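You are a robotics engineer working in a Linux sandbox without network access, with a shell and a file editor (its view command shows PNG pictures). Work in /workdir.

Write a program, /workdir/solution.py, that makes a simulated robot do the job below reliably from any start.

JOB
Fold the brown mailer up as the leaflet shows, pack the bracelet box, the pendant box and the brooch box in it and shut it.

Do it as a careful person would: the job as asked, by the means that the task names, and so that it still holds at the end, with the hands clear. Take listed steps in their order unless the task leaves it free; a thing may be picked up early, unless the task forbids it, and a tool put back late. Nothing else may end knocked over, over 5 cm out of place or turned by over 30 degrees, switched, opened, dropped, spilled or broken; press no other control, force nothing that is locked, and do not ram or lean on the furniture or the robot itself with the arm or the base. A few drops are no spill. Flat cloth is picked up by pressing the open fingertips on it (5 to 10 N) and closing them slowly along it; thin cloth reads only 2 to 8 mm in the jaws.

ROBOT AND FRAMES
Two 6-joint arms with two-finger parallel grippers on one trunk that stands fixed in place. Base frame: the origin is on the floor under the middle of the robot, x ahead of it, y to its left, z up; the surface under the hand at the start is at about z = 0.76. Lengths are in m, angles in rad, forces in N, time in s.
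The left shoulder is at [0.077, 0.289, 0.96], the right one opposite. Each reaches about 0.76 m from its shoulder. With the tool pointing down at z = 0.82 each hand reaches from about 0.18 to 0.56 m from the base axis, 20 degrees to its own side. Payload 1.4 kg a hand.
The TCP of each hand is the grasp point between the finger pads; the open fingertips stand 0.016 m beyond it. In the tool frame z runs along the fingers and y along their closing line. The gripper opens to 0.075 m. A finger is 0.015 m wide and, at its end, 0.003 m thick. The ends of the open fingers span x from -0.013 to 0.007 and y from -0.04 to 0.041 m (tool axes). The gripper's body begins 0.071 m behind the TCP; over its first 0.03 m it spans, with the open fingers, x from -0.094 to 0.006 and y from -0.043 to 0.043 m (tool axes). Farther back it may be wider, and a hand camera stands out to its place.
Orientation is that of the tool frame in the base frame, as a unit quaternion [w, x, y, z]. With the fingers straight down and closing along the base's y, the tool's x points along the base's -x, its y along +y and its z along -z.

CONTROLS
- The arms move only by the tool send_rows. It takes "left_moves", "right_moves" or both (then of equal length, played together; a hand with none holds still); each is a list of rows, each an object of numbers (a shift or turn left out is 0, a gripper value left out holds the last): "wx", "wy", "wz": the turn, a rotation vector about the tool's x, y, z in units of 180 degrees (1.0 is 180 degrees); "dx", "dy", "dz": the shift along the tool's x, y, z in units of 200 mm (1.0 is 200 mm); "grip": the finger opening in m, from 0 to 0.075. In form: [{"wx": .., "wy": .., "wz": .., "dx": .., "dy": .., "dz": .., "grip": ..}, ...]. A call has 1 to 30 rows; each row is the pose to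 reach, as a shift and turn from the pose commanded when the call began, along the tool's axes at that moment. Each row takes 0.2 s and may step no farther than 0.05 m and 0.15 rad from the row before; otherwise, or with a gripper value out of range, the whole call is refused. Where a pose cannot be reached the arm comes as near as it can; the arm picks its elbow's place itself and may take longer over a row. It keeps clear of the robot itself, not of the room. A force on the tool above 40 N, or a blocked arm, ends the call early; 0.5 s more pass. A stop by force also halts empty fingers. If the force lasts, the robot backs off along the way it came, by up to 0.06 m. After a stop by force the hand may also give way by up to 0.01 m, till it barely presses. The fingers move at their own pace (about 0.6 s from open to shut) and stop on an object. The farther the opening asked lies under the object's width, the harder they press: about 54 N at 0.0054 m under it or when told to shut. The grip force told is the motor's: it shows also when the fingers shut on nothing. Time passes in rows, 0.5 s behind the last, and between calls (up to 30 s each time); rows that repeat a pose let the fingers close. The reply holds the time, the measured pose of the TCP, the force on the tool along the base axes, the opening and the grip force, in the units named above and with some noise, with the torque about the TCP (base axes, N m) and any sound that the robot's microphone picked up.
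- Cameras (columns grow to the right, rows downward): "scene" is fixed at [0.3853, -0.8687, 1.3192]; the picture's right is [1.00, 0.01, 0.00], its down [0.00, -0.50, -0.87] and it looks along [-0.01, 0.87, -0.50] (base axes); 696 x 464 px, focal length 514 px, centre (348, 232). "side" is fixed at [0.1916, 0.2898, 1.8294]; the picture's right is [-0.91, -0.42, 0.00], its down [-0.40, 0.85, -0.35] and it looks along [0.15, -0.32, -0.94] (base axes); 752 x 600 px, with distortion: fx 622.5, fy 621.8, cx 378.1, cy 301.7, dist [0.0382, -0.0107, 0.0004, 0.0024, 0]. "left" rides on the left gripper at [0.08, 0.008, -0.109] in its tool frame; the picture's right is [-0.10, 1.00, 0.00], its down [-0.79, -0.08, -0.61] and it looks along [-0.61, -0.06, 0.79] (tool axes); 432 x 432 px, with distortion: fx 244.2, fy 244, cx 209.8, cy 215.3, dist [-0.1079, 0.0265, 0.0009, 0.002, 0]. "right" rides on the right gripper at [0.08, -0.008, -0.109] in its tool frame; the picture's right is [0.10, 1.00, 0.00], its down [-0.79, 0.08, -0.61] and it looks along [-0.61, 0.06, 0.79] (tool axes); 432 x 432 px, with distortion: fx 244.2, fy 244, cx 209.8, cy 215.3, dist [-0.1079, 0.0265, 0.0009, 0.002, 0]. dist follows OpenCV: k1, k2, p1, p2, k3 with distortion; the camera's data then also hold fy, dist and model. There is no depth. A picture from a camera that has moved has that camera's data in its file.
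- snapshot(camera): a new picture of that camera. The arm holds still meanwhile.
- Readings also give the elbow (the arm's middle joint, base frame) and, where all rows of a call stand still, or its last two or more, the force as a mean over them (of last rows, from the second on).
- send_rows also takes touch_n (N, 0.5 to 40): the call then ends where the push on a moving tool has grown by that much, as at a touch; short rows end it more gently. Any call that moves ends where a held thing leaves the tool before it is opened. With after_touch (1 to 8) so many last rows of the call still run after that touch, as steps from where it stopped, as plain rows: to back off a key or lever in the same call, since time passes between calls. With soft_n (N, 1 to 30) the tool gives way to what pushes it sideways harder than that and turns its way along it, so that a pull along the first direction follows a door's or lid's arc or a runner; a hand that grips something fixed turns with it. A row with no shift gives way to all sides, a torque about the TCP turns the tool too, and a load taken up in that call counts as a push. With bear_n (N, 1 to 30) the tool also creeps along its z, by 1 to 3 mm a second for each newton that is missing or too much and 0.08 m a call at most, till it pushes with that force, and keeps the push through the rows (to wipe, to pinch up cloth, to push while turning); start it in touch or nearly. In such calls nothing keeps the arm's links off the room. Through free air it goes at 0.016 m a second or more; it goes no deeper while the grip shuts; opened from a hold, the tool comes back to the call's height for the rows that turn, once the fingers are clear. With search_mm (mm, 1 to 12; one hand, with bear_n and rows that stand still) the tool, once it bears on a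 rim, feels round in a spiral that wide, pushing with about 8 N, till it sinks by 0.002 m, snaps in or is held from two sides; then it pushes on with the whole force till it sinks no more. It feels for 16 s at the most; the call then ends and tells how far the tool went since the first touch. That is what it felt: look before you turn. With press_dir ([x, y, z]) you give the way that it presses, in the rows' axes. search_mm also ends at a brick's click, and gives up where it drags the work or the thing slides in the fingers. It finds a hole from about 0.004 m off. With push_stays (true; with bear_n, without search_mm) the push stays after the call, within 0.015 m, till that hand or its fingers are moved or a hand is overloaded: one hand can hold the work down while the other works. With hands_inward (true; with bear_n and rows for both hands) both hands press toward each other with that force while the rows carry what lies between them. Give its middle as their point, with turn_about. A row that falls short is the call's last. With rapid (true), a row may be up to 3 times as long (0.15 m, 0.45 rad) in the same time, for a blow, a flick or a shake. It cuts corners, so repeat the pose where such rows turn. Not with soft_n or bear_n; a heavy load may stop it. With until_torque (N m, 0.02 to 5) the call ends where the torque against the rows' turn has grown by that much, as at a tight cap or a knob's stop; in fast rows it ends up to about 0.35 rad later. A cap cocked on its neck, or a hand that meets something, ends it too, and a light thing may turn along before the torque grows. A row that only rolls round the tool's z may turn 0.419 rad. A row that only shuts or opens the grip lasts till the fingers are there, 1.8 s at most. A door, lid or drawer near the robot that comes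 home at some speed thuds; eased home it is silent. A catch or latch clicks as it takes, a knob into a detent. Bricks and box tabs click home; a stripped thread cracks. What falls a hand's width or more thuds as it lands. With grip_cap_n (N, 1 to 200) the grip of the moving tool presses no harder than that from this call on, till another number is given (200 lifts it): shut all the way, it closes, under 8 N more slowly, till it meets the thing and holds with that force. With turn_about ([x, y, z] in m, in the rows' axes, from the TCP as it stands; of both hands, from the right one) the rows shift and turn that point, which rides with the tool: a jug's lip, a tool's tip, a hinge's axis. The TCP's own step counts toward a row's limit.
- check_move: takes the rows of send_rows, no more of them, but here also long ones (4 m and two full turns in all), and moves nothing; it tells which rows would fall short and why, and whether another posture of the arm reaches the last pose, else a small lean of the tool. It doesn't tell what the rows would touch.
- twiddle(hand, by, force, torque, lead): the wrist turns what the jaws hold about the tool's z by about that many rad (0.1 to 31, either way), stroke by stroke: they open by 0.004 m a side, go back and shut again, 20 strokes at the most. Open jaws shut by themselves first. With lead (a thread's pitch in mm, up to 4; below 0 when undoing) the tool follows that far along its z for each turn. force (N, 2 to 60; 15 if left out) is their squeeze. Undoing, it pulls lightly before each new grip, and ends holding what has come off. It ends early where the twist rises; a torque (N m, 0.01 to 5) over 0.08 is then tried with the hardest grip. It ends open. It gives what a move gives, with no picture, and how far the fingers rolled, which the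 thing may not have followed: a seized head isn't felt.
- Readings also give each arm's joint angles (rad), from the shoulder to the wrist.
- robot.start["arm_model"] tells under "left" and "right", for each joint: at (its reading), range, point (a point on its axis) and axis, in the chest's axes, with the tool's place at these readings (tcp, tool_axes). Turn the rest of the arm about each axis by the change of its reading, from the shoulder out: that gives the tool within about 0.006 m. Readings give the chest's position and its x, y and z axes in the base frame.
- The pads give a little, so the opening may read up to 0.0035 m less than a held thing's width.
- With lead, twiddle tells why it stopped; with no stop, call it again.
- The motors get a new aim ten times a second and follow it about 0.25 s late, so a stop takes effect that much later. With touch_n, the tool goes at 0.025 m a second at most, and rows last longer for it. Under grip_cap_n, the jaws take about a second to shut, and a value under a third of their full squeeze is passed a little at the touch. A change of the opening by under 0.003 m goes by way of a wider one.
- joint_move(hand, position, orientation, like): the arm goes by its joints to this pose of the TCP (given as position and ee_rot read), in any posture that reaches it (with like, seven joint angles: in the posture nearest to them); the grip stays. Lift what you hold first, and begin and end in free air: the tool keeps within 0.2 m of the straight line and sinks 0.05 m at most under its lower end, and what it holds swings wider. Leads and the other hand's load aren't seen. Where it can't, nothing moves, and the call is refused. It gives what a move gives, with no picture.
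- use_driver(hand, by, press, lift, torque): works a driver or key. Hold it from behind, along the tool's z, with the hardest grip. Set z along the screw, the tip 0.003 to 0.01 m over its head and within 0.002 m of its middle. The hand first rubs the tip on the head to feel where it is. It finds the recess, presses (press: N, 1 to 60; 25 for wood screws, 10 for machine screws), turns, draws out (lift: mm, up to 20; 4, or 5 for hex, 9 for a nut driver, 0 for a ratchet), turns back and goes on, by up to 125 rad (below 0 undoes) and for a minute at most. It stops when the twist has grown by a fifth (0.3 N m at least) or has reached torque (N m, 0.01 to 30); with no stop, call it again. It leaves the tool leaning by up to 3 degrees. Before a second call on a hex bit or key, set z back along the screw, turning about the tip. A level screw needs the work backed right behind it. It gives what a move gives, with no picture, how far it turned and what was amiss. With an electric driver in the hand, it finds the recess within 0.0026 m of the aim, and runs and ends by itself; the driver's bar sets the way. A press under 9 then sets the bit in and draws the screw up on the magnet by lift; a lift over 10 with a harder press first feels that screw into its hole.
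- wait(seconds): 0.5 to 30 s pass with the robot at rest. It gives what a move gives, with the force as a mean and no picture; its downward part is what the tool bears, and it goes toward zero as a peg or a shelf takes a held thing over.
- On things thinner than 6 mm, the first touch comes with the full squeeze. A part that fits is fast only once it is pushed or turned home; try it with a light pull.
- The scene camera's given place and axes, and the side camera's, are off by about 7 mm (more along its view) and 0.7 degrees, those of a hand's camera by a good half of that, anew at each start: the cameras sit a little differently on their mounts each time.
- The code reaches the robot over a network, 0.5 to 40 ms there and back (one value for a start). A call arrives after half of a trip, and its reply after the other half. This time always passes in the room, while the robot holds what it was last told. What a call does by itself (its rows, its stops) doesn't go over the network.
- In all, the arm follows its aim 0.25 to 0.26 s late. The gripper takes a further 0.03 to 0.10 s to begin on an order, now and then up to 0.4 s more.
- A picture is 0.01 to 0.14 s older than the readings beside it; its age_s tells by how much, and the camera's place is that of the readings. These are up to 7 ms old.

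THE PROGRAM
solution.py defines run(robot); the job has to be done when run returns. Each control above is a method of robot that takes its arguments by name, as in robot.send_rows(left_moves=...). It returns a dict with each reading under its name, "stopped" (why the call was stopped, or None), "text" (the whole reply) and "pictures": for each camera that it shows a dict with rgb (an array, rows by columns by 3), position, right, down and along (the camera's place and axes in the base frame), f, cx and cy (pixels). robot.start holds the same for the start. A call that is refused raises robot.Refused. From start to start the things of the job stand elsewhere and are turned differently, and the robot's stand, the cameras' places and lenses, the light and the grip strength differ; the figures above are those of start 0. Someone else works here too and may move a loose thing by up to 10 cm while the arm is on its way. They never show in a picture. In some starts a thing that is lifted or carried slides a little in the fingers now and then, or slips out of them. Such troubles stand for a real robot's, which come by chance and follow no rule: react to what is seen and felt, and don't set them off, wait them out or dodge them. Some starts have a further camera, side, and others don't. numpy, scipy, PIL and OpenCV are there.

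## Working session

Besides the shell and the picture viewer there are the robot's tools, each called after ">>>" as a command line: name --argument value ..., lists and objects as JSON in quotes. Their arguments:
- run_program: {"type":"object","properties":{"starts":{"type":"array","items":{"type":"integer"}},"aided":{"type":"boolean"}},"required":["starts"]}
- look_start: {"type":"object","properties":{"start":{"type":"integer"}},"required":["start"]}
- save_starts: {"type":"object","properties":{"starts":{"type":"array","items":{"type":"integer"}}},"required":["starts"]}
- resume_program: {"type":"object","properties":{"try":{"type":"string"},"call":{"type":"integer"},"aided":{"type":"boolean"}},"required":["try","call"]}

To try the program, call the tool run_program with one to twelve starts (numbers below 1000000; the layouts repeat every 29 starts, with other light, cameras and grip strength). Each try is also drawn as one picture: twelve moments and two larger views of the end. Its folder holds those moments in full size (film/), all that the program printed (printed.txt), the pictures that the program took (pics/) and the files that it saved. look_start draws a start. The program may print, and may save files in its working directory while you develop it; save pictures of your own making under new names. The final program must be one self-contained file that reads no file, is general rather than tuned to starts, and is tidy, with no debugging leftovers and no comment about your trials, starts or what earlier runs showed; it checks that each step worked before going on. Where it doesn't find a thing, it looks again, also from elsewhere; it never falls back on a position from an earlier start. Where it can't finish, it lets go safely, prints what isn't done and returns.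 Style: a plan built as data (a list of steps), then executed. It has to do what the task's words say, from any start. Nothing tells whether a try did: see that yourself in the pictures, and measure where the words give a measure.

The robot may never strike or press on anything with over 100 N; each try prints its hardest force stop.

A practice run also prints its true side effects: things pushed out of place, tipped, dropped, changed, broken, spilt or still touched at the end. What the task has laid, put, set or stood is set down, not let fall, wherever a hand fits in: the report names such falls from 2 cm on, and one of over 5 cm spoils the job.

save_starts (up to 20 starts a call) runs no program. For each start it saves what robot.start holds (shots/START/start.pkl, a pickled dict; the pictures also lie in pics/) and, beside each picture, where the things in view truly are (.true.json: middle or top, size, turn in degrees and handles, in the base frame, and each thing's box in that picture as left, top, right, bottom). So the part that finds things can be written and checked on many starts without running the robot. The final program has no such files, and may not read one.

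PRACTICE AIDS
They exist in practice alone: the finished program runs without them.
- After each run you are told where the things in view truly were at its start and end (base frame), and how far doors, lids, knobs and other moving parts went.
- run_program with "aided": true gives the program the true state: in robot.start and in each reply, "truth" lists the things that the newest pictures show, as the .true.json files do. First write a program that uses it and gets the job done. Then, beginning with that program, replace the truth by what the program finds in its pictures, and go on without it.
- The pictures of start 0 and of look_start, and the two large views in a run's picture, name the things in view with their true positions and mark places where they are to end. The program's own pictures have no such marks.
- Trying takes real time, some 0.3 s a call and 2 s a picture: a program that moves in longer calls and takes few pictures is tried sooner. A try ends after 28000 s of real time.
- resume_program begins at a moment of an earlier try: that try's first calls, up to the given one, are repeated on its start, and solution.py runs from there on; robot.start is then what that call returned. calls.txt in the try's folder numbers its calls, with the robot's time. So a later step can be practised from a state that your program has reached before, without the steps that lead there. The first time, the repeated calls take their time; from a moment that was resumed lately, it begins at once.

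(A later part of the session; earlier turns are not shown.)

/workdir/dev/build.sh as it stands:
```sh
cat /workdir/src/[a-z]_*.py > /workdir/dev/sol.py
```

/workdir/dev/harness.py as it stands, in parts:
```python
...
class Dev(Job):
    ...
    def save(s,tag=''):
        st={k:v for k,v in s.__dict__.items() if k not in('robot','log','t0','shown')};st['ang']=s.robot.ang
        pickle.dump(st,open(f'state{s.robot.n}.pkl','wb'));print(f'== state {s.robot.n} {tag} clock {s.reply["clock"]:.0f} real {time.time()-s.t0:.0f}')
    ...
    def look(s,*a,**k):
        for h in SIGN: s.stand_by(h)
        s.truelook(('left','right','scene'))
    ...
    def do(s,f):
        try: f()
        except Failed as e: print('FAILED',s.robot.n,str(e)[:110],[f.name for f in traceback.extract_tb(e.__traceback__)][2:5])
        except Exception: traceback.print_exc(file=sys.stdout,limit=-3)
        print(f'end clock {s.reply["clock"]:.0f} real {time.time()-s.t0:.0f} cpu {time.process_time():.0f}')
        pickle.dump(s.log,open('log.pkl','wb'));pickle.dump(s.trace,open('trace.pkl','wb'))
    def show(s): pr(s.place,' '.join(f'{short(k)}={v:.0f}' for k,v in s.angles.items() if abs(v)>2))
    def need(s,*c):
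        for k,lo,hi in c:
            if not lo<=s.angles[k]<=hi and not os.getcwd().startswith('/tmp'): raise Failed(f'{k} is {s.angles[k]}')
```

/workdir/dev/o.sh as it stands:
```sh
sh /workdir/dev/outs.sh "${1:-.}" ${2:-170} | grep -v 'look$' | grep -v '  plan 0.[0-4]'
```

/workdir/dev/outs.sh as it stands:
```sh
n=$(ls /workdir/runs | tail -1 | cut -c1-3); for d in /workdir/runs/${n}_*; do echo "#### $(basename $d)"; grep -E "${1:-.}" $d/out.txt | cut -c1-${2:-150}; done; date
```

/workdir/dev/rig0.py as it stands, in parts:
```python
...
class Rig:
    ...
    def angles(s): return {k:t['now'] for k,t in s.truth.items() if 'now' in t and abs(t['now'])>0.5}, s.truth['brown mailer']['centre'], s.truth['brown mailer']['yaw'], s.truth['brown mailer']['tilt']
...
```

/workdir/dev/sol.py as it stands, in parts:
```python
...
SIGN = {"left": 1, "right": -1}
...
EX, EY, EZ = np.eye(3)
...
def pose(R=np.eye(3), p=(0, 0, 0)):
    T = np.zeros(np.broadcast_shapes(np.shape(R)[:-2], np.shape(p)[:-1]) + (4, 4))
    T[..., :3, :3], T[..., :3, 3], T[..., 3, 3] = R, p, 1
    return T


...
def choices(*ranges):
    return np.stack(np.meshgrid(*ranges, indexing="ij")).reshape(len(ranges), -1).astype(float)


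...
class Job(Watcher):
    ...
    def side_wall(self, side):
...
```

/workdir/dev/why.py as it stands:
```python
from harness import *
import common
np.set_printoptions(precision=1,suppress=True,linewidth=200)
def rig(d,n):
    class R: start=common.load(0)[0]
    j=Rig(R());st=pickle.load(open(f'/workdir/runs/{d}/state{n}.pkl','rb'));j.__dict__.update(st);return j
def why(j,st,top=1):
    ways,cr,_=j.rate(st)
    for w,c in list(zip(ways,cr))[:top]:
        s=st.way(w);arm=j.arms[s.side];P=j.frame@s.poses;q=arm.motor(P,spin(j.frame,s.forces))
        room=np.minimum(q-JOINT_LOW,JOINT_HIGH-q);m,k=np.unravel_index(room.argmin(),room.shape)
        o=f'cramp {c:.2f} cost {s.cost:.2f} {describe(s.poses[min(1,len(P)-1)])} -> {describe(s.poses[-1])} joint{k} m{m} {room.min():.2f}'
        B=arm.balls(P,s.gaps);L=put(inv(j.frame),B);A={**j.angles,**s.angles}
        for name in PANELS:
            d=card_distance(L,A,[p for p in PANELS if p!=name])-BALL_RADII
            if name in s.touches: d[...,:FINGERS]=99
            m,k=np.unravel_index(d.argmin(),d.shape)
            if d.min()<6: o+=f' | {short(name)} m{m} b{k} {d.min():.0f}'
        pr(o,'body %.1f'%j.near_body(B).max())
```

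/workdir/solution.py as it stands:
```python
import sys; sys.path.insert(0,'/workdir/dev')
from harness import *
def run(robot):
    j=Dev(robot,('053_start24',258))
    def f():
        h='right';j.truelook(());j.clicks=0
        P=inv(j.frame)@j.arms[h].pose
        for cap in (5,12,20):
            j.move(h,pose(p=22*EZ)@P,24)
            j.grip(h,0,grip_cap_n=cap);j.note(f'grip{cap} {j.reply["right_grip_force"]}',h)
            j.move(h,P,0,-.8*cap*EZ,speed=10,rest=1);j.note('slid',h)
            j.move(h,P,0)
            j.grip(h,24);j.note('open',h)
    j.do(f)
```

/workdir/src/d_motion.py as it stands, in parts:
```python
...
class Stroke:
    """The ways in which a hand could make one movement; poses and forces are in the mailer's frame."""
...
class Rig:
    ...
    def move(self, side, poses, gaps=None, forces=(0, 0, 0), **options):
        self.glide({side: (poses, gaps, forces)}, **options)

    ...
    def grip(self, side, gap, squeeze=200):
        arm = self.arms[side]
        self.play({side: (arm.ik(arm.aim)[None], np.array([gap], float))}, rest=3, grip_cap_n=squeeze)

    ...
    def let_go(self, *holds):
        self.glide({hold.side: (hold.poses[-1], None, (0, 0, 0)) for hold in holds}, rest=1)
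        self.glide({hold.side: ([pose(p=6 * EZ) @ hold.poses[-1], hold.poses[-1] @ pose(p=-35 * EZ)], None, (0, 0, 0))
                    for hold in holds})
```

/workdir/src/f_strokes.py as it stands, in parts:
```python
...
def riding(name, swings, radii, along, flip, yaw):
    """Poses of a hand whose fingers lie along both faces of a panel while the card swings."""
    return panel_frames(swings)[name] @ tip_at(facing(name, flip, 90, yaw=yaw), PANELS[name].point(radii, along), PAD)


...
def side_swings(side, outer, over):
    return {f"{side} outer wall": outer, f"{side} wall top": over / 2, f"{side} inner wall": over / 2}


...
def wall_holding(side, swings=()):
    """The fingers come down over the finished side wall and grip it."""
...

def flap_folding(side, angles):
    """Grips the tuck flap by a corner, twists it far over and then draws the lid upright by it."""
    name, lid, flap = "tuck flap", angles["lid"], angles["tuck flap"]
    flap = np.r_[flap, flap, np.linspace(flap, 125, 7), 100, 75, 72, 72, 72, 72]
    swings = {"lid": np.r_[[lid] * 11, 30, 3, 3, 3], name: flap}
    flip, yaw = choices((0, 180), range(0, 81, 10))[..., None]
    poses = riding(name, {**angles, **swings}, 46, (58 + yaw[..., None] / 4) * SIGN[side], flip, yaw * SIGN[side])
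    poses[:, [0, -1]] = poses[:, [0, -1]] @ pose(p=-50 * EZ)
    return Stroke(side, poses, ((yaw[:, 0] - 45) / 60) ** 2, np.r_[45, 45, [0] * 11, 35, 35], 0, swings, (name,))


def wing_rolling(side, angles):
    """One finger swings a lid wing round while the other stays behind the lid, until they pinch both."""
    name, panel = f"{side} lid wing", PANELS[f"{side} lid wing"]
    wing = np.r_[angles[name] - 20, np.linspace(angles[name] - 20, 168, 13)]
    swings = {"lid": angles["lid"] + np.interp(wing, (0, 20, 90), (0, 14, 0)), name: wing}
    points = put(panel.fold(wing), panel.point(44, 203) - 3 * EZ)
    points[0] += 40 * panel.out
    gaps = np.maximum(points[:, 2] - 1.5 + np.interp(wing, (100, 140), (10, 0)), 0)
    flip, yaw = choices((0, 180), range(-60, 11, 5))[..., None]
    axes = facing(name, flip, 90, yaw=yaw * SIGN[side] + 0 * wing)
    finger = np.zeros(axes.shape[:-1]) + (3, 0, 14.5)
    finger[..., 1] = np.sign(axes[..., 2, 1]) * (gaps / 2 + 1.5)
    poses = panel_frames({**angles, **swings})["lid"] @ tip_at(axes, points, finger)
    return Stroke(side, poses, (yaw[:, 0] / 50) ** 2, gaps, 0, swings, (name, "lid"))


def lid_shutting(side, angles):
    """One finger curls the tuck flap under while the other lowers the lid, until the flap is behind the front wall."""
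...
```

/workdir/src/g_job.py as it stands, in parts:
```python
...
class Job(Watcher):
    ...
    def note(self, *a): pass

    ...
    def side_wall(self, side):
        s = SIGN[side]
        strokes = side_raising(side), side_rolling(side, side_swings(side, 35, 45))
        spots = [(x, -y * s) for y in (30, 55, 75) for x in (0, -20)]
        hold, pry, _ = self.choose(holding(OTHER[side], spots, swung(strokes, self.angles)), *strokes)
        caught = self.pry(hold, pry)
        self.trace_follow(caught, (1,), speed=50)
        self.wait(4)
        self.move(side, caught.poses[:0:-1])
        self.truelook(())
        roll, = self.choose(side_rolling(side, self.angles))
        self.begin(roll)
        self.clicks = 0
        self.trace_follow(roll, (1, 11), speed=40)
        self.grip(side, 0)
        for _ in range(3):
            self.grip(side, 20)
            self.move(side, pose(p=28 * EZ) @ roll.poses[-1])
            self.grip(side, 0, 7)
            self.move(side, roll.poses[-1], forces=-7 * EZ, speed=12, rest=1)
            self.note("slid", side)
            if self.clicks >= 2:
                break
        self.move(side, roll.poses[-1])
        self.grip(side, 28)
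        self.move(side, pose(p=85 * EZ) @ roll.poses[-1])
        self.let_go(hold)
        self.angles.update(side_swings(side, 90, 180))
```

```bash
cd /workdir; cat > dev/mk.sh <<'E'
# usage: mk.sh rundir state <<body
{ echo "import sys; sys.path.insert(0,'/workdir/dev')
from harness import *
def run(robot):
    j=Dev(robot,('$1',$2))
    def f():"; sed 's/^/        /'; echo "    j.do(f)"; } > /workdir/solution.py; sh /workdir/dev/build.sh
E
sh dev/mk.sh 047_start24 178 <<'E'
j.clicks=0
for h in SIGN: j.side_wall(h);j.look();j.save('side');j.need((h+' outer wall',80,100))
j.show()
E
```

```text
(no output)
```

>>> resume_program --try "047_start24" --call 178 --aided true

```text
start 24: the program ran to its end; ended at 532 s after 81 calls; force stops 0; side effects: none; picture: runs/059_start24/film.png
truly, at the start (base frame, m): brown mailer middle [0.396, 0.149, 0.761], turned -69.0 degrees; bracelet box middle [0.24, -0.19, 0.769], turned 79.0 degrees; brown mailer inside top [0.399, 0.151, 0.763], turned -69.0 degrees; pendant box middle [0.34, -0.249, 0.769], turned 52.0 degrees; brooch box middle [0.554, -0.144, 0.769], turned -35.0 degrees; brown mailer front wall middle [0.3, 0.114, 0.761], turned to 0.0 degrees (shut 90.0, open 0.0); brown mailer right front ear middle [0.349, -0.012, 0.761], turned to -0.0 degrees (shut 90.0, open 0.0); brown mailer left front ear middle [0.254, 0.241, 0.761], turned to -0.0 degrees (shut 90.0, open 0.0); brown mailer right outer wall middle [0.446, 0.015, 0.761], turned to 0.0 degrees (shut 90.0, open 0.0); brown mailer left outer wall middle [0.345, 0.284, 0.761], turned to 0.0 degrees (shut 90.0, open 0.0); brown mailer right wall top middle [0.46, -0.022, 0.761], turned to 0.0 degrees (shut 90.0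, open 0.0); brown mailer left wall top middle [0.331, 0.321, 0.761], turned to 0.0 degrees (shut 90.0, open 0.0); brown mailer right inner wall middle [0.473, -0.058, 0.761], turned to 0.0 degrees (shut 90.0, open 0.0); brown mailer back wall middle [0.491, 0.185, 0.761], turned to -0.0 degrees (shut 90.0, open 0.0); brown mailer left inner wall middle [0.318, 0.357, 0.761], turned to 0.0 degrees (shut 90.0, open 0.0); brown mailer right back ear middle [0.537, 0.058, 0.761], turned to 0.0 degrees (shut 90.0, open 0.0)
truly, at the end (base frame, m): brown mailer middle [0.427, 0.14, 0.761], turned -93.0 degrees; bracelet box middle [0.24, -0.19, 0.769], turned 79.0 degrees; brown mailer inside top [0.431, 0.139, 0.763], turned -93.0 degrees; pendant box middle [0.34, -0.249, 0.769], turned 52.0 degrees; brooch box middle [0.554, -0.144, 0.769], turned -35.0 degrees; brown mailer right wall top middle [0.421, 0.035, 0.833], turned to 80.0 degrees (shut 90.0, open 0.0); brown mailer left wall top middle [0.432, 0.245, 0.833], turned to 78.9 degrees (shut 90.0, open 0.0); brown mailer right front ear middle [0.384, 0.037, 0.797], turned to 89.6 degrees (shut 90.0, open 0.0); brown mailer left front ear middle [0.395, 0.247, 0.797], turned to 89.6 degrees (shut 90.0, open 0.0); brown mailer right outer wall middle [0.421, 0.031, 0.797], turned to 89.7 degrees (shut 90.0, open 0.0); brown mailer right inner wall middle [0.422, 0.038, 0.799], turned to 99.3 degrees (shut 90.0, open 0.0); brown mailer left outer wall middle [0.432, 0.248, 0.797], turned to 89.7 degrees (shut 90.0, open 0.0); brown mailer left inner wall middle [0.432, 0.241, 0.799], turned to 100.4 degrees (shut 90.0, open 0.0); brown mailer right back ear middle [0.461, 0.033, 0.798], turned to 89.6 degrees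 (shut 90.0, open 0.0); brown mailer left back ear middle [0.471, 0.243, 0.798], turned to 89.6 degrees (shut 90.0, open 0.0); brown mailer right lid wing middle [0.53, 0.01, 0.886], turned to 0.1 degrees (shut 90.0, open 0.0)
truly, parts that move: brown mailer front wall turns from 90 (shut) to 0 (open) degrees: 0 at the start, 0 to 88.7 on the way, 88.3 at the end; brown mailer right front ear turns from 90 (shut) to 0 (open) degrees: -0 at the start, -0 to 90.2 on the way, 89.6 at the end; brown mailer left front ear turns from 90 (shut) to 0 (open) degrees: -0 at the start, -0 to 90.8 on the way, 89.6 at the end; brown mailer right outer wall turns from 90 (shut) to 0 (open) degrees: 0 at the start, 0 to 90.3 on the way, 89.7 at the end; brown mailer left outer wall turns from 90 (shut) to 0 (open) degrees: 0 at the start, 0 to 90.4 on the way, 89.7 at the end; brown mailer right wall top turns from 90 (shut) to 0 (open) degrees: 0 at the start, 0 to 94.7 on the way, 80 at the end; brown mailer left wall top turns from 90 (shut) to 0 (open) degrees: 0 at the start, 0 to 82.4 on the way, 78.9 at the end; brown mailer right inner wall turns from 90 (shut) to 0 (open) degrees: 0 at the start, -0.7 to 101.7 on the way, 99.3 at the end
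```

```bash
cd /workdir; sh dev/o.sh . 140 | grep -v -E 'nick|pry|mNone . tip..7'; cat dev/feas.py
```

```text
#### 059_start24
198 look low=16.8 lwt=45.6 bw=83.4 liw=22.0 lbe=88.2
200 m11 l tip[-3 89 13] F[1 1 -1] lag[-0.6 -1 2] low=90.1 lwt=82.4 liw=72.0 lbe=89.8
201 STOP stopped in row 3 (left hand): the held thing left the tool; the comman [-0.5, 0.0, -2.4] [-0.2, -1.2, 5.9] lfe=89.6 lwt=71.7 liw=10
203 mNone l tip[-3 105 10] F[1 0 -2] lag[-0.1 -0.3 1.3]
208 slid l tip[-3 104 10] F[0 0 -12] gap 9.2 lwt=76.6 liw=103.6
   TEXT 212 heard: click, click ['stopped', 'text', 'clock', 'heard', 'truth', 'pictures']
212 slid l tip[-7 106 17] F[ 3 0 -31] gap 9.2 lwt=80.0 liw=100.3
222 look lwt=78.9
== state 222 side clock 446 real 144
239 mNone r tip[-6 -30 79] F[0 0 -4] lag[-0.4 2 1.1] row=90.3 rwt=85.5 riw=14.0 bw=84.2
241 look row=29.0 rwt=42.3 riw=0.1
243 m11 r tip[-3 -87 15] F[2 0 -2] lag[-0.3 0.4 -0.5] row=90.3 rwt=94.7 riw=52.8
244 mNone r tip[ -3 -105 9] F[-1 0 -4] lag[0 0.1 0.7] rwt=78.6 riw=101.7 rbe=89.6
   TEXT 248 heard: click, click ['stopped', 'text', 'clock', 'heard', 'truth', 'pictures']
249 slid r tip[ -4 -106 15] F[ 1 1 -23] gap 9.2 rwt=80.1 riw=100.2
259 look riw=99.3 bw=85.3
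== state 259 side clock 532 real 276
[424.8 141.4 -2.7] fw=88 bw=85 l=-30 lfe=90 lbe=90 low=90 lwt=79 liw=100 llw=4 rfe=90 rbe=90 row=90 rwt=80 riw=99
end clock 532 real 276 cpu 6
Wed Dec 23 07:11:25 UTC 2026
import os;os.environ['OMP_NUM_THREADS']=os.environ['OPENBLAS_NUM_THREADS']='1'
from dry import *
from multiprocessing import Pool
A0={};A1={'back wall':90,'lid':-10,'left back ear':-30,'right back ear':-30};A2={**A1,'front wall':92,'left front ear':-30,'right front ear':-30};A3={**A2,**{f'{s} {e} ear':88 for s in SIGN for e in('front','back')}}
A4={**A3,**side_swings('left',90,180)};A5={**A4,**side_swings('right',90,180),'back wall':90,'front wall':90}
A6={**A5,'lid':3,'tuck flap':72};A7={**A6,'left lid wing':98};A8={**A7,'right lid wing':98}
def crease(j): return holding('right',[(x,y) for x in (170,150,115,90,50) for y in (0,-40)],on=("lid", "back wall", "floor")),wing_creasing('left')
def back(j):
    st=back_raising('left',{'left lid wing':23});return holding('right',[(x,y) for y in (0,-40) for x in (-28,-38,-48)],st.angles),st
def front(j,side='left'):
    st=front_raising(side),;return holding(OTHER[side],[(x,y*SIGN[side]) for y in (0,-20,-50) for x in (28,40)],swung(st,j.angles)),*st
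def ears(j,side):
    st=[ear_folding(side,e,j.angles) for e in('back','front')];return holding(OTHER[side],[(x,-145*SIGN[side]) for x in (0,-20)],on=(f'{OTHER[side]} outer wall',)),*st
def sides(j,side):
    st=side_raising(side),side_rolling(side,side_swings(side,35,45));return holding(OTHER[side],[(x,-y*SIGN[side]) for y in (30,55,75) for x in (0,-20)],swung(st,j.angles)),*st
def flap(j,side): return wall_holding(OTHER[side]),flap_folding(side,j.angles)
def wing(j,side): return wall_holding(OTHER[side]),wing_rolling(side,j.angles)
def shut(j,side): return lid_shutting(side,j.angles),
STEPS=dict(crease=(A0,crease),back=(A0,back),front=(A1,front),earsL=(A2,ears,'left'),earsR=(A2,ears,'right'),sideL=(A3,sides,'left'),sideR=(A4,sides,'right'),
 flapL=(A5,flap,'left'),flapR=(A5,flap,'right'),wingL=(A6,wing,'left'),wingR=(A7,wing,'right'),shutL=(A8,shut,'left'),shutR=(A8,shut,'right'))
def one(a,quiet=True):
    name,place=a;A,f,*args=STEPS[name];j=Dry(Fake());j.place=np.array(place,float);j.angles.update(A);j.quiet=quiet;j.choose(*f(j,*args));return j.cramp[1]
def table(names,xs,ys,hs):
    with Pool(2) as p:
        for n in names:
            r=np.array(p.map(one,[(n,(x,y,h)) for x in xs for h in hs for y in ys])).reshape(len(xs),len(hs),len(ys))
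            print(n,'h',hs,'y',ys)
            for x,row in zip(xs,r): print(' ',x,' | '.join(' '.join('%3.1f'%v if v<9.9 else ' - ' for v in q) for q in row))
```

```bash
cd /workdir; python3 - <<'E'
p='src/g_job.py';t=open(p).read()
a=t.index('        for _ in range(3):\n            self.grip(side, 20)')
t=t[:a]+'''        self.seat_tabs(side, roll.poses[-1])
        self.let_go(hold)
        self.angles.update(side_swings(side, 90, 180))

    def seat_tabs(self, side, astride):
        """Strokes a side wall downwards in a light pinch, which sinks its tabs into their slots, and presses it home."""
        for _ in range(2):
            self.grip(side, 20)
            self.move(side, pose(p=16 * EZ) @ astride)
            self.grip(side, 0, 5)
            self.move(side, pose(p=3 * EZ) @ astride, forces=-7 * EZ, speed=12, rest=1)
            self.note("slid", side)
            self.move(side, pose(p=6 * EZ) @ astride)
            if self.clicks >= 2:
                break
        self.grip(side, 28)
        self.move(side, pose(p=[(0, -2 * SIGN[side], up) for up in (80, 80, 66)]) @ astride, (28, 0, 0))
        self.move(side, pose(p=(0, -2 * SIGN[side], 65)) @ astride, forces=-18 * EZ, speed=20, rest=4)
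        self.note("seat", side)
        self.move(side, pose(p=[(0, -2 * SIGN[side], up) for up in (66, 90)]) @ astride)
'''
open(p,'w').write(t)
p='src/f_strokes.py';t=open(p).read()
a=t.index('def flap_folding(');b=t.index('def wing_rolling(')
t=t[:a]+'''def flap_folding(side, angles, back=-35):
    """Grips the tuck flap by a corner, twists it far over and then draws the lid upright by it."""
    name, lid, flap = "tuck flap", angles["lid"], angles["tuck flap"]
    flap = np.r_[flap, flap, np.linspace(flap, 130, 7), 100, 72, 65, 72, 72, 72]
    swings = {"lid": np.r_[lid, lid, np.linspace(lid, back, 7), -10, 15, 30, 3, 3, 3], name: flap}
    flip, yaw = choices((0, 180), range(0, 121, 5))[..., None]
    along = np.interp(yaw, (0, 60), (58, 72))[..., None] * SIGN[side]
    poses = riding(name, {**angles, **swings}, 42, along, flip, yaw * SIGN[side])
    poses[:, [0, -1]] = poses[:, [0, -1]] @ pose(p=-50 * EZ)
    return Stroke(side, poses, ((yaw[:, 0] - 60) / 60) ** 2, np.r_[45, 45, [0] * 11, 35, 35], 0, swings, (name,))


'''+t[b:]
open(p,'w').write(t)
E
sh dev/build.sh; cd dev; python3 - <<'E'
from why import *
j=rig('059_start24',259)
for lid in (-30,-8):
  j.angles['lid']=lid
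  for h in SIGN:
    for back in (-20,-40): why(j,flap_folding(h,j.angles,back))
j.angles.update({'lid':3,'tuck flap':72})
for h in SIGN: why(j,wall_holding(h));why(j,wing_rolling(h,j.angles))
j.angles.update({'left lid wing':92,'right lid wing':92})
for h in SIGN: why(j,wall_holding(h));why(j,lid_shutting(h,j.angles))
E
```

```text
cramp 131.91 cost 0.84 r-88 l35 t9 @[159 58 197] -> r-94 l70 t175 @[ 9 63 226] joint3 m0 -1.23 body 0.4
cramp 131.91 cost 0.84 r-88 l35 t9 @[159 58 197] -> r-94 l70 t175 @[ 9 63 226] joint3 m0 -1.23 body 0.4
cramp 0.83 cost 0.17 r58 l86 t-87 @[168 -52 211] -> r156 l88 t-95 @[ 35 -102 216] joint2 m1 0.03 body 0.0
cramp 0.83 cost 0.17 r58 l86 t-87 @[168 -52 211] -> r156 l88 t-95 @[ 35 -102 216] joint2 m1 0.03 body 0.0
cramp 96.74 cost 0.84 r-89 l13 t22 @[106 58 220] -> r-94 l70 t175 @[ 9 63 226] joint3 m0 -1.03 body 0.4
cramp 96.74 cost 0.84 r-89 l13 t22 @[106 58 220] -> r-94 l70 t175 @[ 9 63 226] joint3 m0 -1.03 body 0.4
cramp 0.07 cost 0.06 r81 l75 t-87 @[108 -53 234] -> r147 l85 t-104 @[ 30 -101 218] joint3 m11 0.11 body 0.0
cramp 0.10 cost 0.03 r81 l70 t-86 @[108 -54 232] -> r142 l83 t-109 @[ 28 -101 219] joint3 m11 0.10 body 0.0
cramp 0.00 cost 0.36 r0 l30 t-180 @[-16 105 44] -> r0 l30 t-180 @[-16 105 44] joint2 m0 0.75 body 0.0
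cramp 9.59 cost 1.44 r90 l30 t87 @[91 137 136] -> r90 l30 t87 @[70 53 136] joint3 m0 -0.18 | l m13 b29 3 | tf m13 b20 -2 | llw m13 b29 5 body 0.0
cramp 0.00 cost 0.36 r0 l30 t180 @[-16 -105 44] -> r0 l30 t180 @[-16 -105 44] joint3 m0 0.81 body 0.0
cramp 0.00 cost 0.00 r88 l90 t-90 @[ 94 -135 137] -> r88 l90 t-90 @[70 -53 138] joint4 m0 0.21 body 0.0
cramp 0.00 cost 0.51 r0 l30 t-180 @[-31 105 44] -> r0 l30 t-180 @[-31 105 44] joint2 m0 0.69 body 0.0
cramp 0.45 cost 1.56 r89 l40 t94 @[72 17 228] -> r79 l48 t121 @[-28 17 105] joint3 m0 0.06 body 0.0
cramp 0.00 cost 0.51 r0 l30 t180 @[-31 -105 44] -> r0 l30 t180 @[-31 -105 44] joint3 m0 0.82 body 0.0
cramp 14.65 cost 1.72 r-89 l40 t-94 @[72 -17 228] -> r-75 l54 t-127 @[-31 -17 109] joint5 m5 -0.32 body 0.0
```

```bash
cd /workdir; wc -l src/*.py dev/*.py dev/*.sh; cat src/a_geom.py src/b_card.py
```

```text
   201 src/a_geom.py
    86 src/b_card.py
   305 src/c_vision.py
   346 src/d_motion.py
    90 src/e_look.py
   208 src/f_strokes.py
   161 src/g_job.py
    34 dev/calfit.py
    36 dev/calfit2.py
    45 dev/common.py
    50 dev/dry.py
    33 dev/exp1.py
    28 dev/feas.py
    35 dev/fitcol.py
    60 dev/flat0.py
    23 dev/flow1.py
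    99 dev/harness.py
    71 dev/kin.py
    14 dev/maps.py
    13 dev/maps2.py
    16 dev/mkcal.py
     6 dev/q.py
   167 dev/rig0.py
    15 dev/show.py
  1397 dev/sol.py
    16 dev/t_cal.py
    24 dev/t_col.py
    12 dev/t_find.py
    30 dev/tips.py
     6 dev/tr.py
    38 dev/try.py
     5 dev/tt.py
    19 dev/why.py
     1 dev/build.sh
     1 dev/last.sh
     6 dev/mk.sh
     1 dev/o.sh
     1 dev/outs.sh
  3699 total
"""Folds the brown mailer, packs the three jewellery boxes in it and shuts it.

Lengths are in mm, forces in N, joint angles in rad and all other angles in degrees.
The mailer's frame has its origin under the middle of its floor, X towards the lid and Y to the left.
"""
from dataclasses import dataclass, field, replace

import cv2
import numpy as np
from scipy.optimize import least_squares
from scipy.spatial.transform import Rotation

TABLE = 760.0
SIGN = {"left": 1, "right": -1}
OTHER = {"left": "right", "right": "left"}
EX, EY, EZ = np.eye(3)


class Failed(Exception):
    """A step could not be done."""


# ---------------------------------------------------------------- geometry

def rot(vector):
    vector = np.array(vector, float)
    return Rotation.from_rotvec(vector.reshape(-1, 3)).as_matrix().reshape(vector.shape + (3,))


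def turn(axis, degrees):
    return rot(np.radians(degrees)[..., None] * axis)


def rotvec(R):
    return Rotation.from_matrix(R.reshape(-1, 3, 3)).as_rotvec().reshape(R.shape[:-1])


def spin(R, vector):
    return np.einsum("...ab,...b->...a", R[..., :3, :3], vector)


def pose(R=np.eye(3), p=(0, 0, 0)):
    T = np.zeros(np.broadcast_shapes(np.shape(R)[:-2], np.shape(p)[:-1]) + (4, 4))
    T[..., :3, :3], T[..., :3, 3], T[..., 3, 3] = R, p, 1
    return T


def inv(T):
    R = np.swapaxes(T[..., :3, :3], -1, -2)
    return pose(R, -spin(R, T[..., :3, 3]))


def put(T, points):
    return spin(T, points) + T[..., :3, 3]


def about(axis, point, degrees):
    R = turn(axis, degrees)
    return pose(R, point - spin(R, point))


def between(first, last, share):
    """Tool axes part of the way from the first to the last."""
    return first @ rot(rotvec(np.swapaxes(first, -1, -2) @ last) * np.asarray(share)[..., None])


def nudge(six):
    return pose(rot(six[..., :3]), six[..., 3:6])


def placed(x, y, heading):
    return pose(turn(EZ, heading), np.stack(np.broadcast_arrays(x, y, TABLE), -1))


def norm(vectors):
    return np.linalg.norm(vectors, axis=-1)


def unit(vectors):
    return vectors / np.maximum(norm(vectors), 1e-9)[..., None]


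def box_distance(points, low, high):
    beyond = np.maximum(np.subtract(low, points), np.subtract(points, high))
    return norm(np.maximum(beyond, 0)) + np.minimum(beyond.max(-1), 0)


# ---------------------------------------------------------------- the arms

JOINT_POINTS = np.array([[0, 0, 0], [20, 0, 0], [20, 0, 264], [265, 0, 324], [339, 0, 324], [339, 0, 324.0]])
JOINT_AXES = np.array([EZ, EY, EY, EY, EZ, EX])
JOINT_LOW = np.array([-2.58, -1.535, -1.0, -1.535, -1.535, -2.059])
JOINT_HIGH = np.array([2.58, 2.059, 1.483, 1.535, 1.535, 2.059])
JOINT_STIFFNESS = np.array([250, 330, 330, 14, 15, 12.0])  # N m / rad
TCP_AT_ZERO = pose([[0, 0, 1], [0, 1, 0], [-1, 0, 0]], (505.3, 0, 280))
LINK_MASSES = [(1, 1.47, (20, 0, 130)), (2, 0.98, (140, 0, 318)), (3, 0.47, (320, 0, 378)),
               (4, 0.40, (375, 0, 328)), (5, 0.70, (420, 0, 324))]
DOWN = np.diag([-1.0, 1, -1])
TIP = np.array([3, 0, 16.0])
PAD = np.array([2, 0, -4.0])
WIDE = 75.0

# How a real arm differs from its readings: joint offsets, camera mount, arm mount, sag under load.
TRIM_MEAN = np.r_[0, .012, 0, 0, 0, 0, [0] * 6, 0, -.024, 0, 0, 0, -3, 0, .0008, .0005, .008, .015, 0]
TRIM_SPREAD = np.r_[.01, .012, .01, .05, .03, .05, [.005] * 3, [4] * 3, .004, .01, 0, 15, 5, 4,
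                    0, .0003, .0003, .004, .002, 0]

# Balls (x, y, z, radius) that cover one shut finger, the rest of the hand and the arm's links.
FINGER_BALLS = np.array([(3, 1, 13, 3), (2, 1.5, 1, 3.5), (-14, 1.5, 0, 3.5), (2, 3, -14, 4.5), (-28, 2, -15, 4),
                         (0, 5, -30, 7), (-44, 4, -31, 5), (-2, 9, -45, 9), (-30, 6, -42, 8), (-64, 8, -47, 6),
                         (-4, 13, -62, 11), (-44, 12, -62, 10), (-83, 12, -60, 8), (-4, 13, -80, 11)])
HAND_BALLS = np.array([(x, y, -84, 13) for x in (-7, -44, -81) for y in (-30, 0, 30)]
                      + [(x, y, -77, 6) for x in (-88, -62, -26, 0) for y in (-37, 37)]
                      + [(-44, 0, z, 34) for z in (-122, -165)]
                      + [(86, 0, -120, 18), (52, 0, -126, 9), (18, 0, -126, 10)], float)
LINK_BALLS = [(3, (339, 0, 390), 38), (3, (300, 0, 355), 38), (3, (265, 0, 324), 40),
              (2, (205, 0, 324), 30), (2, (150, 0, 324), 30), (2, (95, 0, 324), 32), (2, (25, 0, 280), 50)]
BALL_RADII = np.r_[np.repeat(FINGER_BALLS[:, 3], 2), HAND_BALLS[:, 3], [b[2] for b in LINK_BALLS]]
FINGER_ENDS, FINGERS = 10, 2 * len(FINGER_BALLS)


class Arm:
    """One arm: its kinematics, its calibration and what it was last told."""

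    def __init__(self, side):
        self.side = side
        self.base = np.array([60, 300 * SIGN[side], 960.0])
        self.trim = TRIM_MEAN.copy()
        self.camera = self.aim = self.pose = self.force = None
        self.gap = WIDE

    def links(self, q):
        steps = about(JOINT_AXES, JOINT_POINTS, np.degrees(q))
        frames = [pose(p=self.base)]
        for j in range(6):
            frames.append(frames[-1] @ steps[..., j, :, :])
        return np.stack(frames[1:], -3)

    def fk(self, q):
        return self.links(q)[..., 5, :, :] @ TCP_AT_ZERO

    def ik(self, T):
        """Joint angles for a TCP pose; beyond the arm's length the elbow comes out past its limit."""
        x, y, z = (T[..., :3, i] for i in range(3))
        wrist = T[..., :3, 3] - 166.3 * z - 44 * x - self.base
        swing = np.arctan2(wrist[..., 1], wrist[..., 0])
        c, s = np.cos(swing), np.sin(swing)
        bend = np.arcsin(np.clip(c * z[..., 1] - s * z[..., 0], -1, 1))
        pitch = np.arctan2(-c * z[..., 0] - s * z[..., 1], -z[..., 2]) + np.pi / 2
        out = np.hypot(wrist[..., 0], wrist[..., 1]) - 20 - 74 * np.cos(pitch)
        up = wrist[..., 2] + 74 * np.sin(pitch)
        a, b, d = 264, np.hypot(245, 60), np.hypot(out, up)
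        shoulder = np.arctan2(out, up) - np.arccos(np.clip((a * a + d * d - b * b) / (2 * a * d), -1, 1))
        elbow = np.arctan2(245, -60) - np.arccos(np.clip((a * a + b * b - d * d) / (2 * a * b), -1, 1))
        elbow = elbow - 0.1 * np.clip(d - (a + b - 2), 0, 5)
        before = rot(swing[..., None] * EZ) @ rot(pitch[..., None] * EY) @ rot(bend[..., None] * EZ)
        across = spin(np.swapaxes(before, -1, -2), y)
        roll = np.arctan2(across[..., 2], across[..., 1])
        return np.stack([swing, shoulder, elbow, pitch - shoulder - elbow, bend, roll], -1)

    @staticmethod
    def torques(frames, point, force):
        lever = point[..., None, :] - put(frames, JOINT_POINTS)
        return (np.cross(spin(frames, JOINT_AXES), lever) * np.asarray(force)[..., None, :]).sum(-1) / 1000

    def weight(self, frames):
        return sum(self.torques(frames, put(frames[..., k, :, :], centre), -9.81 * mass * EZ) * (np.arange(6) <= k)
                   for k, mass, centre in LINK_MASSES)

    def mount(self, trim):
        return pose(p=self.base) @ nudge(trim[12:18]) @ pose(p=-self.base)

    def true(self, q, trim=None):
        """Where the unloaded TCP really is at these motor angles."""
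        trim = self.trim if trim is None else trim
        return self.mount(trim) @ self.fk(q + trim[:6] + trim[18:] * self.weight(self.links(q)))

    def eye(self, q, trim=None):
        trim = self.trim if trim is None else trim
        return self.true(q, trim) @ self.camera @ nudge(trim[6:12])

    def motor(self, T, force=(0, 0, 0)):
        """Motor angles that bring the real TCP to T while the fingertips push with that force."""
        q = self.ik(inv(self.mount(self.trim)) @ T)
        frames = self.links(q)
        load = self.torques(frames, put(T, TIP), force)
        return q - self.trim[:6] - self.trim[18:] * (self.weight(frames) - load) + load / JOINT_STIFFNESS

    def balls(self, T, gap):
        both = np.tile([1, -1], len(FINGER_BALLS))
        local = np.zeros(np.shape(gap) + (FINGERS + len(HAND_BALLS), 3))
        local[...] = np.r_[np.repeat(FINGER_BALLS[:, :3], 2, 0), HAND_BALLS[:, :3]]
        local[..., :FINGERS, 1] = (local[..., :FINGERS, 1] + np.asarray(gap)[..., None] / 2) * both
        frames = self.links(self.ik(T))[..., [b[0] for b in LINK_BALLS], :, :]
        return np.concatenate([put(T[..., None, :, :], local), put(frames, [b[1] for b in LINK_BALLS])], -2)


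def joint_room(q):
    return np.minimum(q - JOINT_LOW, JOINT_HIGH - q).min(-1)


# ---------------------------------------------------------------- the mailer

CARD = 2.8


@dataclass
class Panel:
    """A flat piece of the blank; `out` points away from its crease, which lies `crease` from the origin."""
    parent: str
    out: np.ndarray
    crease: float
    outline: np.ndarray

    def __post_init__(self):
        corners = np.array(self.outline, float)
        if cv2.contourArea(corners.astype("f"), oriented=True) < 0:
            corners = corners[::-1]
        self.outline = np.c_[corners, np.full(len(corners), CARD / 2)]
        self.normals = unit(np.cross(np.roll(self.outline, -1, 0) - self.outline, EZ))
        self.offsets = (self.normals * self.outline).sum(1)
        self.axis = np.cross(self.out, EZ)
        self.pivot = self.out * self.crease + EZ * CARD / 2
        self.length = (self.outline @ self.out).max() - self.crease

    def fold(self, degrees):
        return about(self.axis, self.pivot, degrees)

    def point(self, radius, along):
        """A point of the flat blank, `radius` from the crease and at the coordinate `along` beside it."""
        return self.pivot + self.out * np.asarray(radius, float)[..., None] + np.abs(self.axis) * along

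    def outside(self, points):
        return (points @ self.normals.T - self.offsets).max(-1)


def cut_panels():
    def both_sides(half):
        return half + [(x, -y) for x, y in half[::-1]]

    def both_ends(half):
        return half + [(-x, y) for x, y in half[::-1]]

    panels = {
        "floor": Panel(None, EX, 0, both_sides([(-66.5, 108.3), (66.5, 108.3)])),
        "front wall": Panel("floor", -EX, 66.5, both_sides([(-137.3, 105), (-66.5, 105)])),
        "back wall": Panel("floor", EX, 66.5, both_sides([(66.5, 105), (137.2, 105)])),
        "lid": Panel("back wall", EX, 137.2, both_sides([(137.2, 96.5), (267, 96.5)])),
        "tuck flap": Panel("lid", EX, 267, both_sides([(267, 92), (311, 92), (321, 89), (328, 82), (331, 72)])),
    }
    ear = np.array([(69, 105), (135.8, 105), (133.5, 141), (120, 166.5), (70, 166.5)])
    wing = [(140, 96.5), (146, 116), (158, 133), (175, 147), (196, 158.5), (239, 158.5), (260, 96.5)]
    for side, s in SIGN.items():
        for name, parent, crease, outline in (
                ("front ear", "front wall", 105, ear * (-1, 1)),
                ("back ear", "back wall", 105, ear),
                ("outer wall", "floor", 108.3, both_ends([(67.7, 108.3), (67.7, 179.3)])),
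                ("wall top", f"{side} outer wall", 179.3, both_ends([(64, 179.3), (64, 186.1)])),
                ("inner wall", f"{side} wall top", 186.1, both_ends([(64, 186.1), (60.7, 254.5)])),
                ("lid wing", "lid", 96.5, wing)):
            panels[f"{side} {name}"] = Panel(parent, EY * s, crease, np.multiply(outline, (1, s)))
    return panels


PANELS = cut_panels()


def panel_frames(angles):
    """For each panel, the pose that takes points of the flat blank to the folded mailer."""
    frames = {None: np.eye(4)}
    for name, panel in PANELS.items():
        frames[name] = frames[panel.parent] @ panel.fold(angles.get(name, 0.0))
    return frames


def card_distance(points, angles, skip=()):
    """Distance from points (..., moments, balls, 3) to the card; an angle may differ from moment to moment."""
    nearest = np.inf
    frames = panel_frames(angles)
    for name, panel in PANELS.items():
        if name not in skip:
            back = inv(frames[name])
            local = points @ np.swapaxes(back[..., :3, :3], -1, -2) + back[..., None, :3, 3]
            nearest = np.minimum(nearest, np.hypot(np.maximum(panel.outside(local), 0), local[..., 2] - CARD / 2))
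    return nearest - CARD / 2
```

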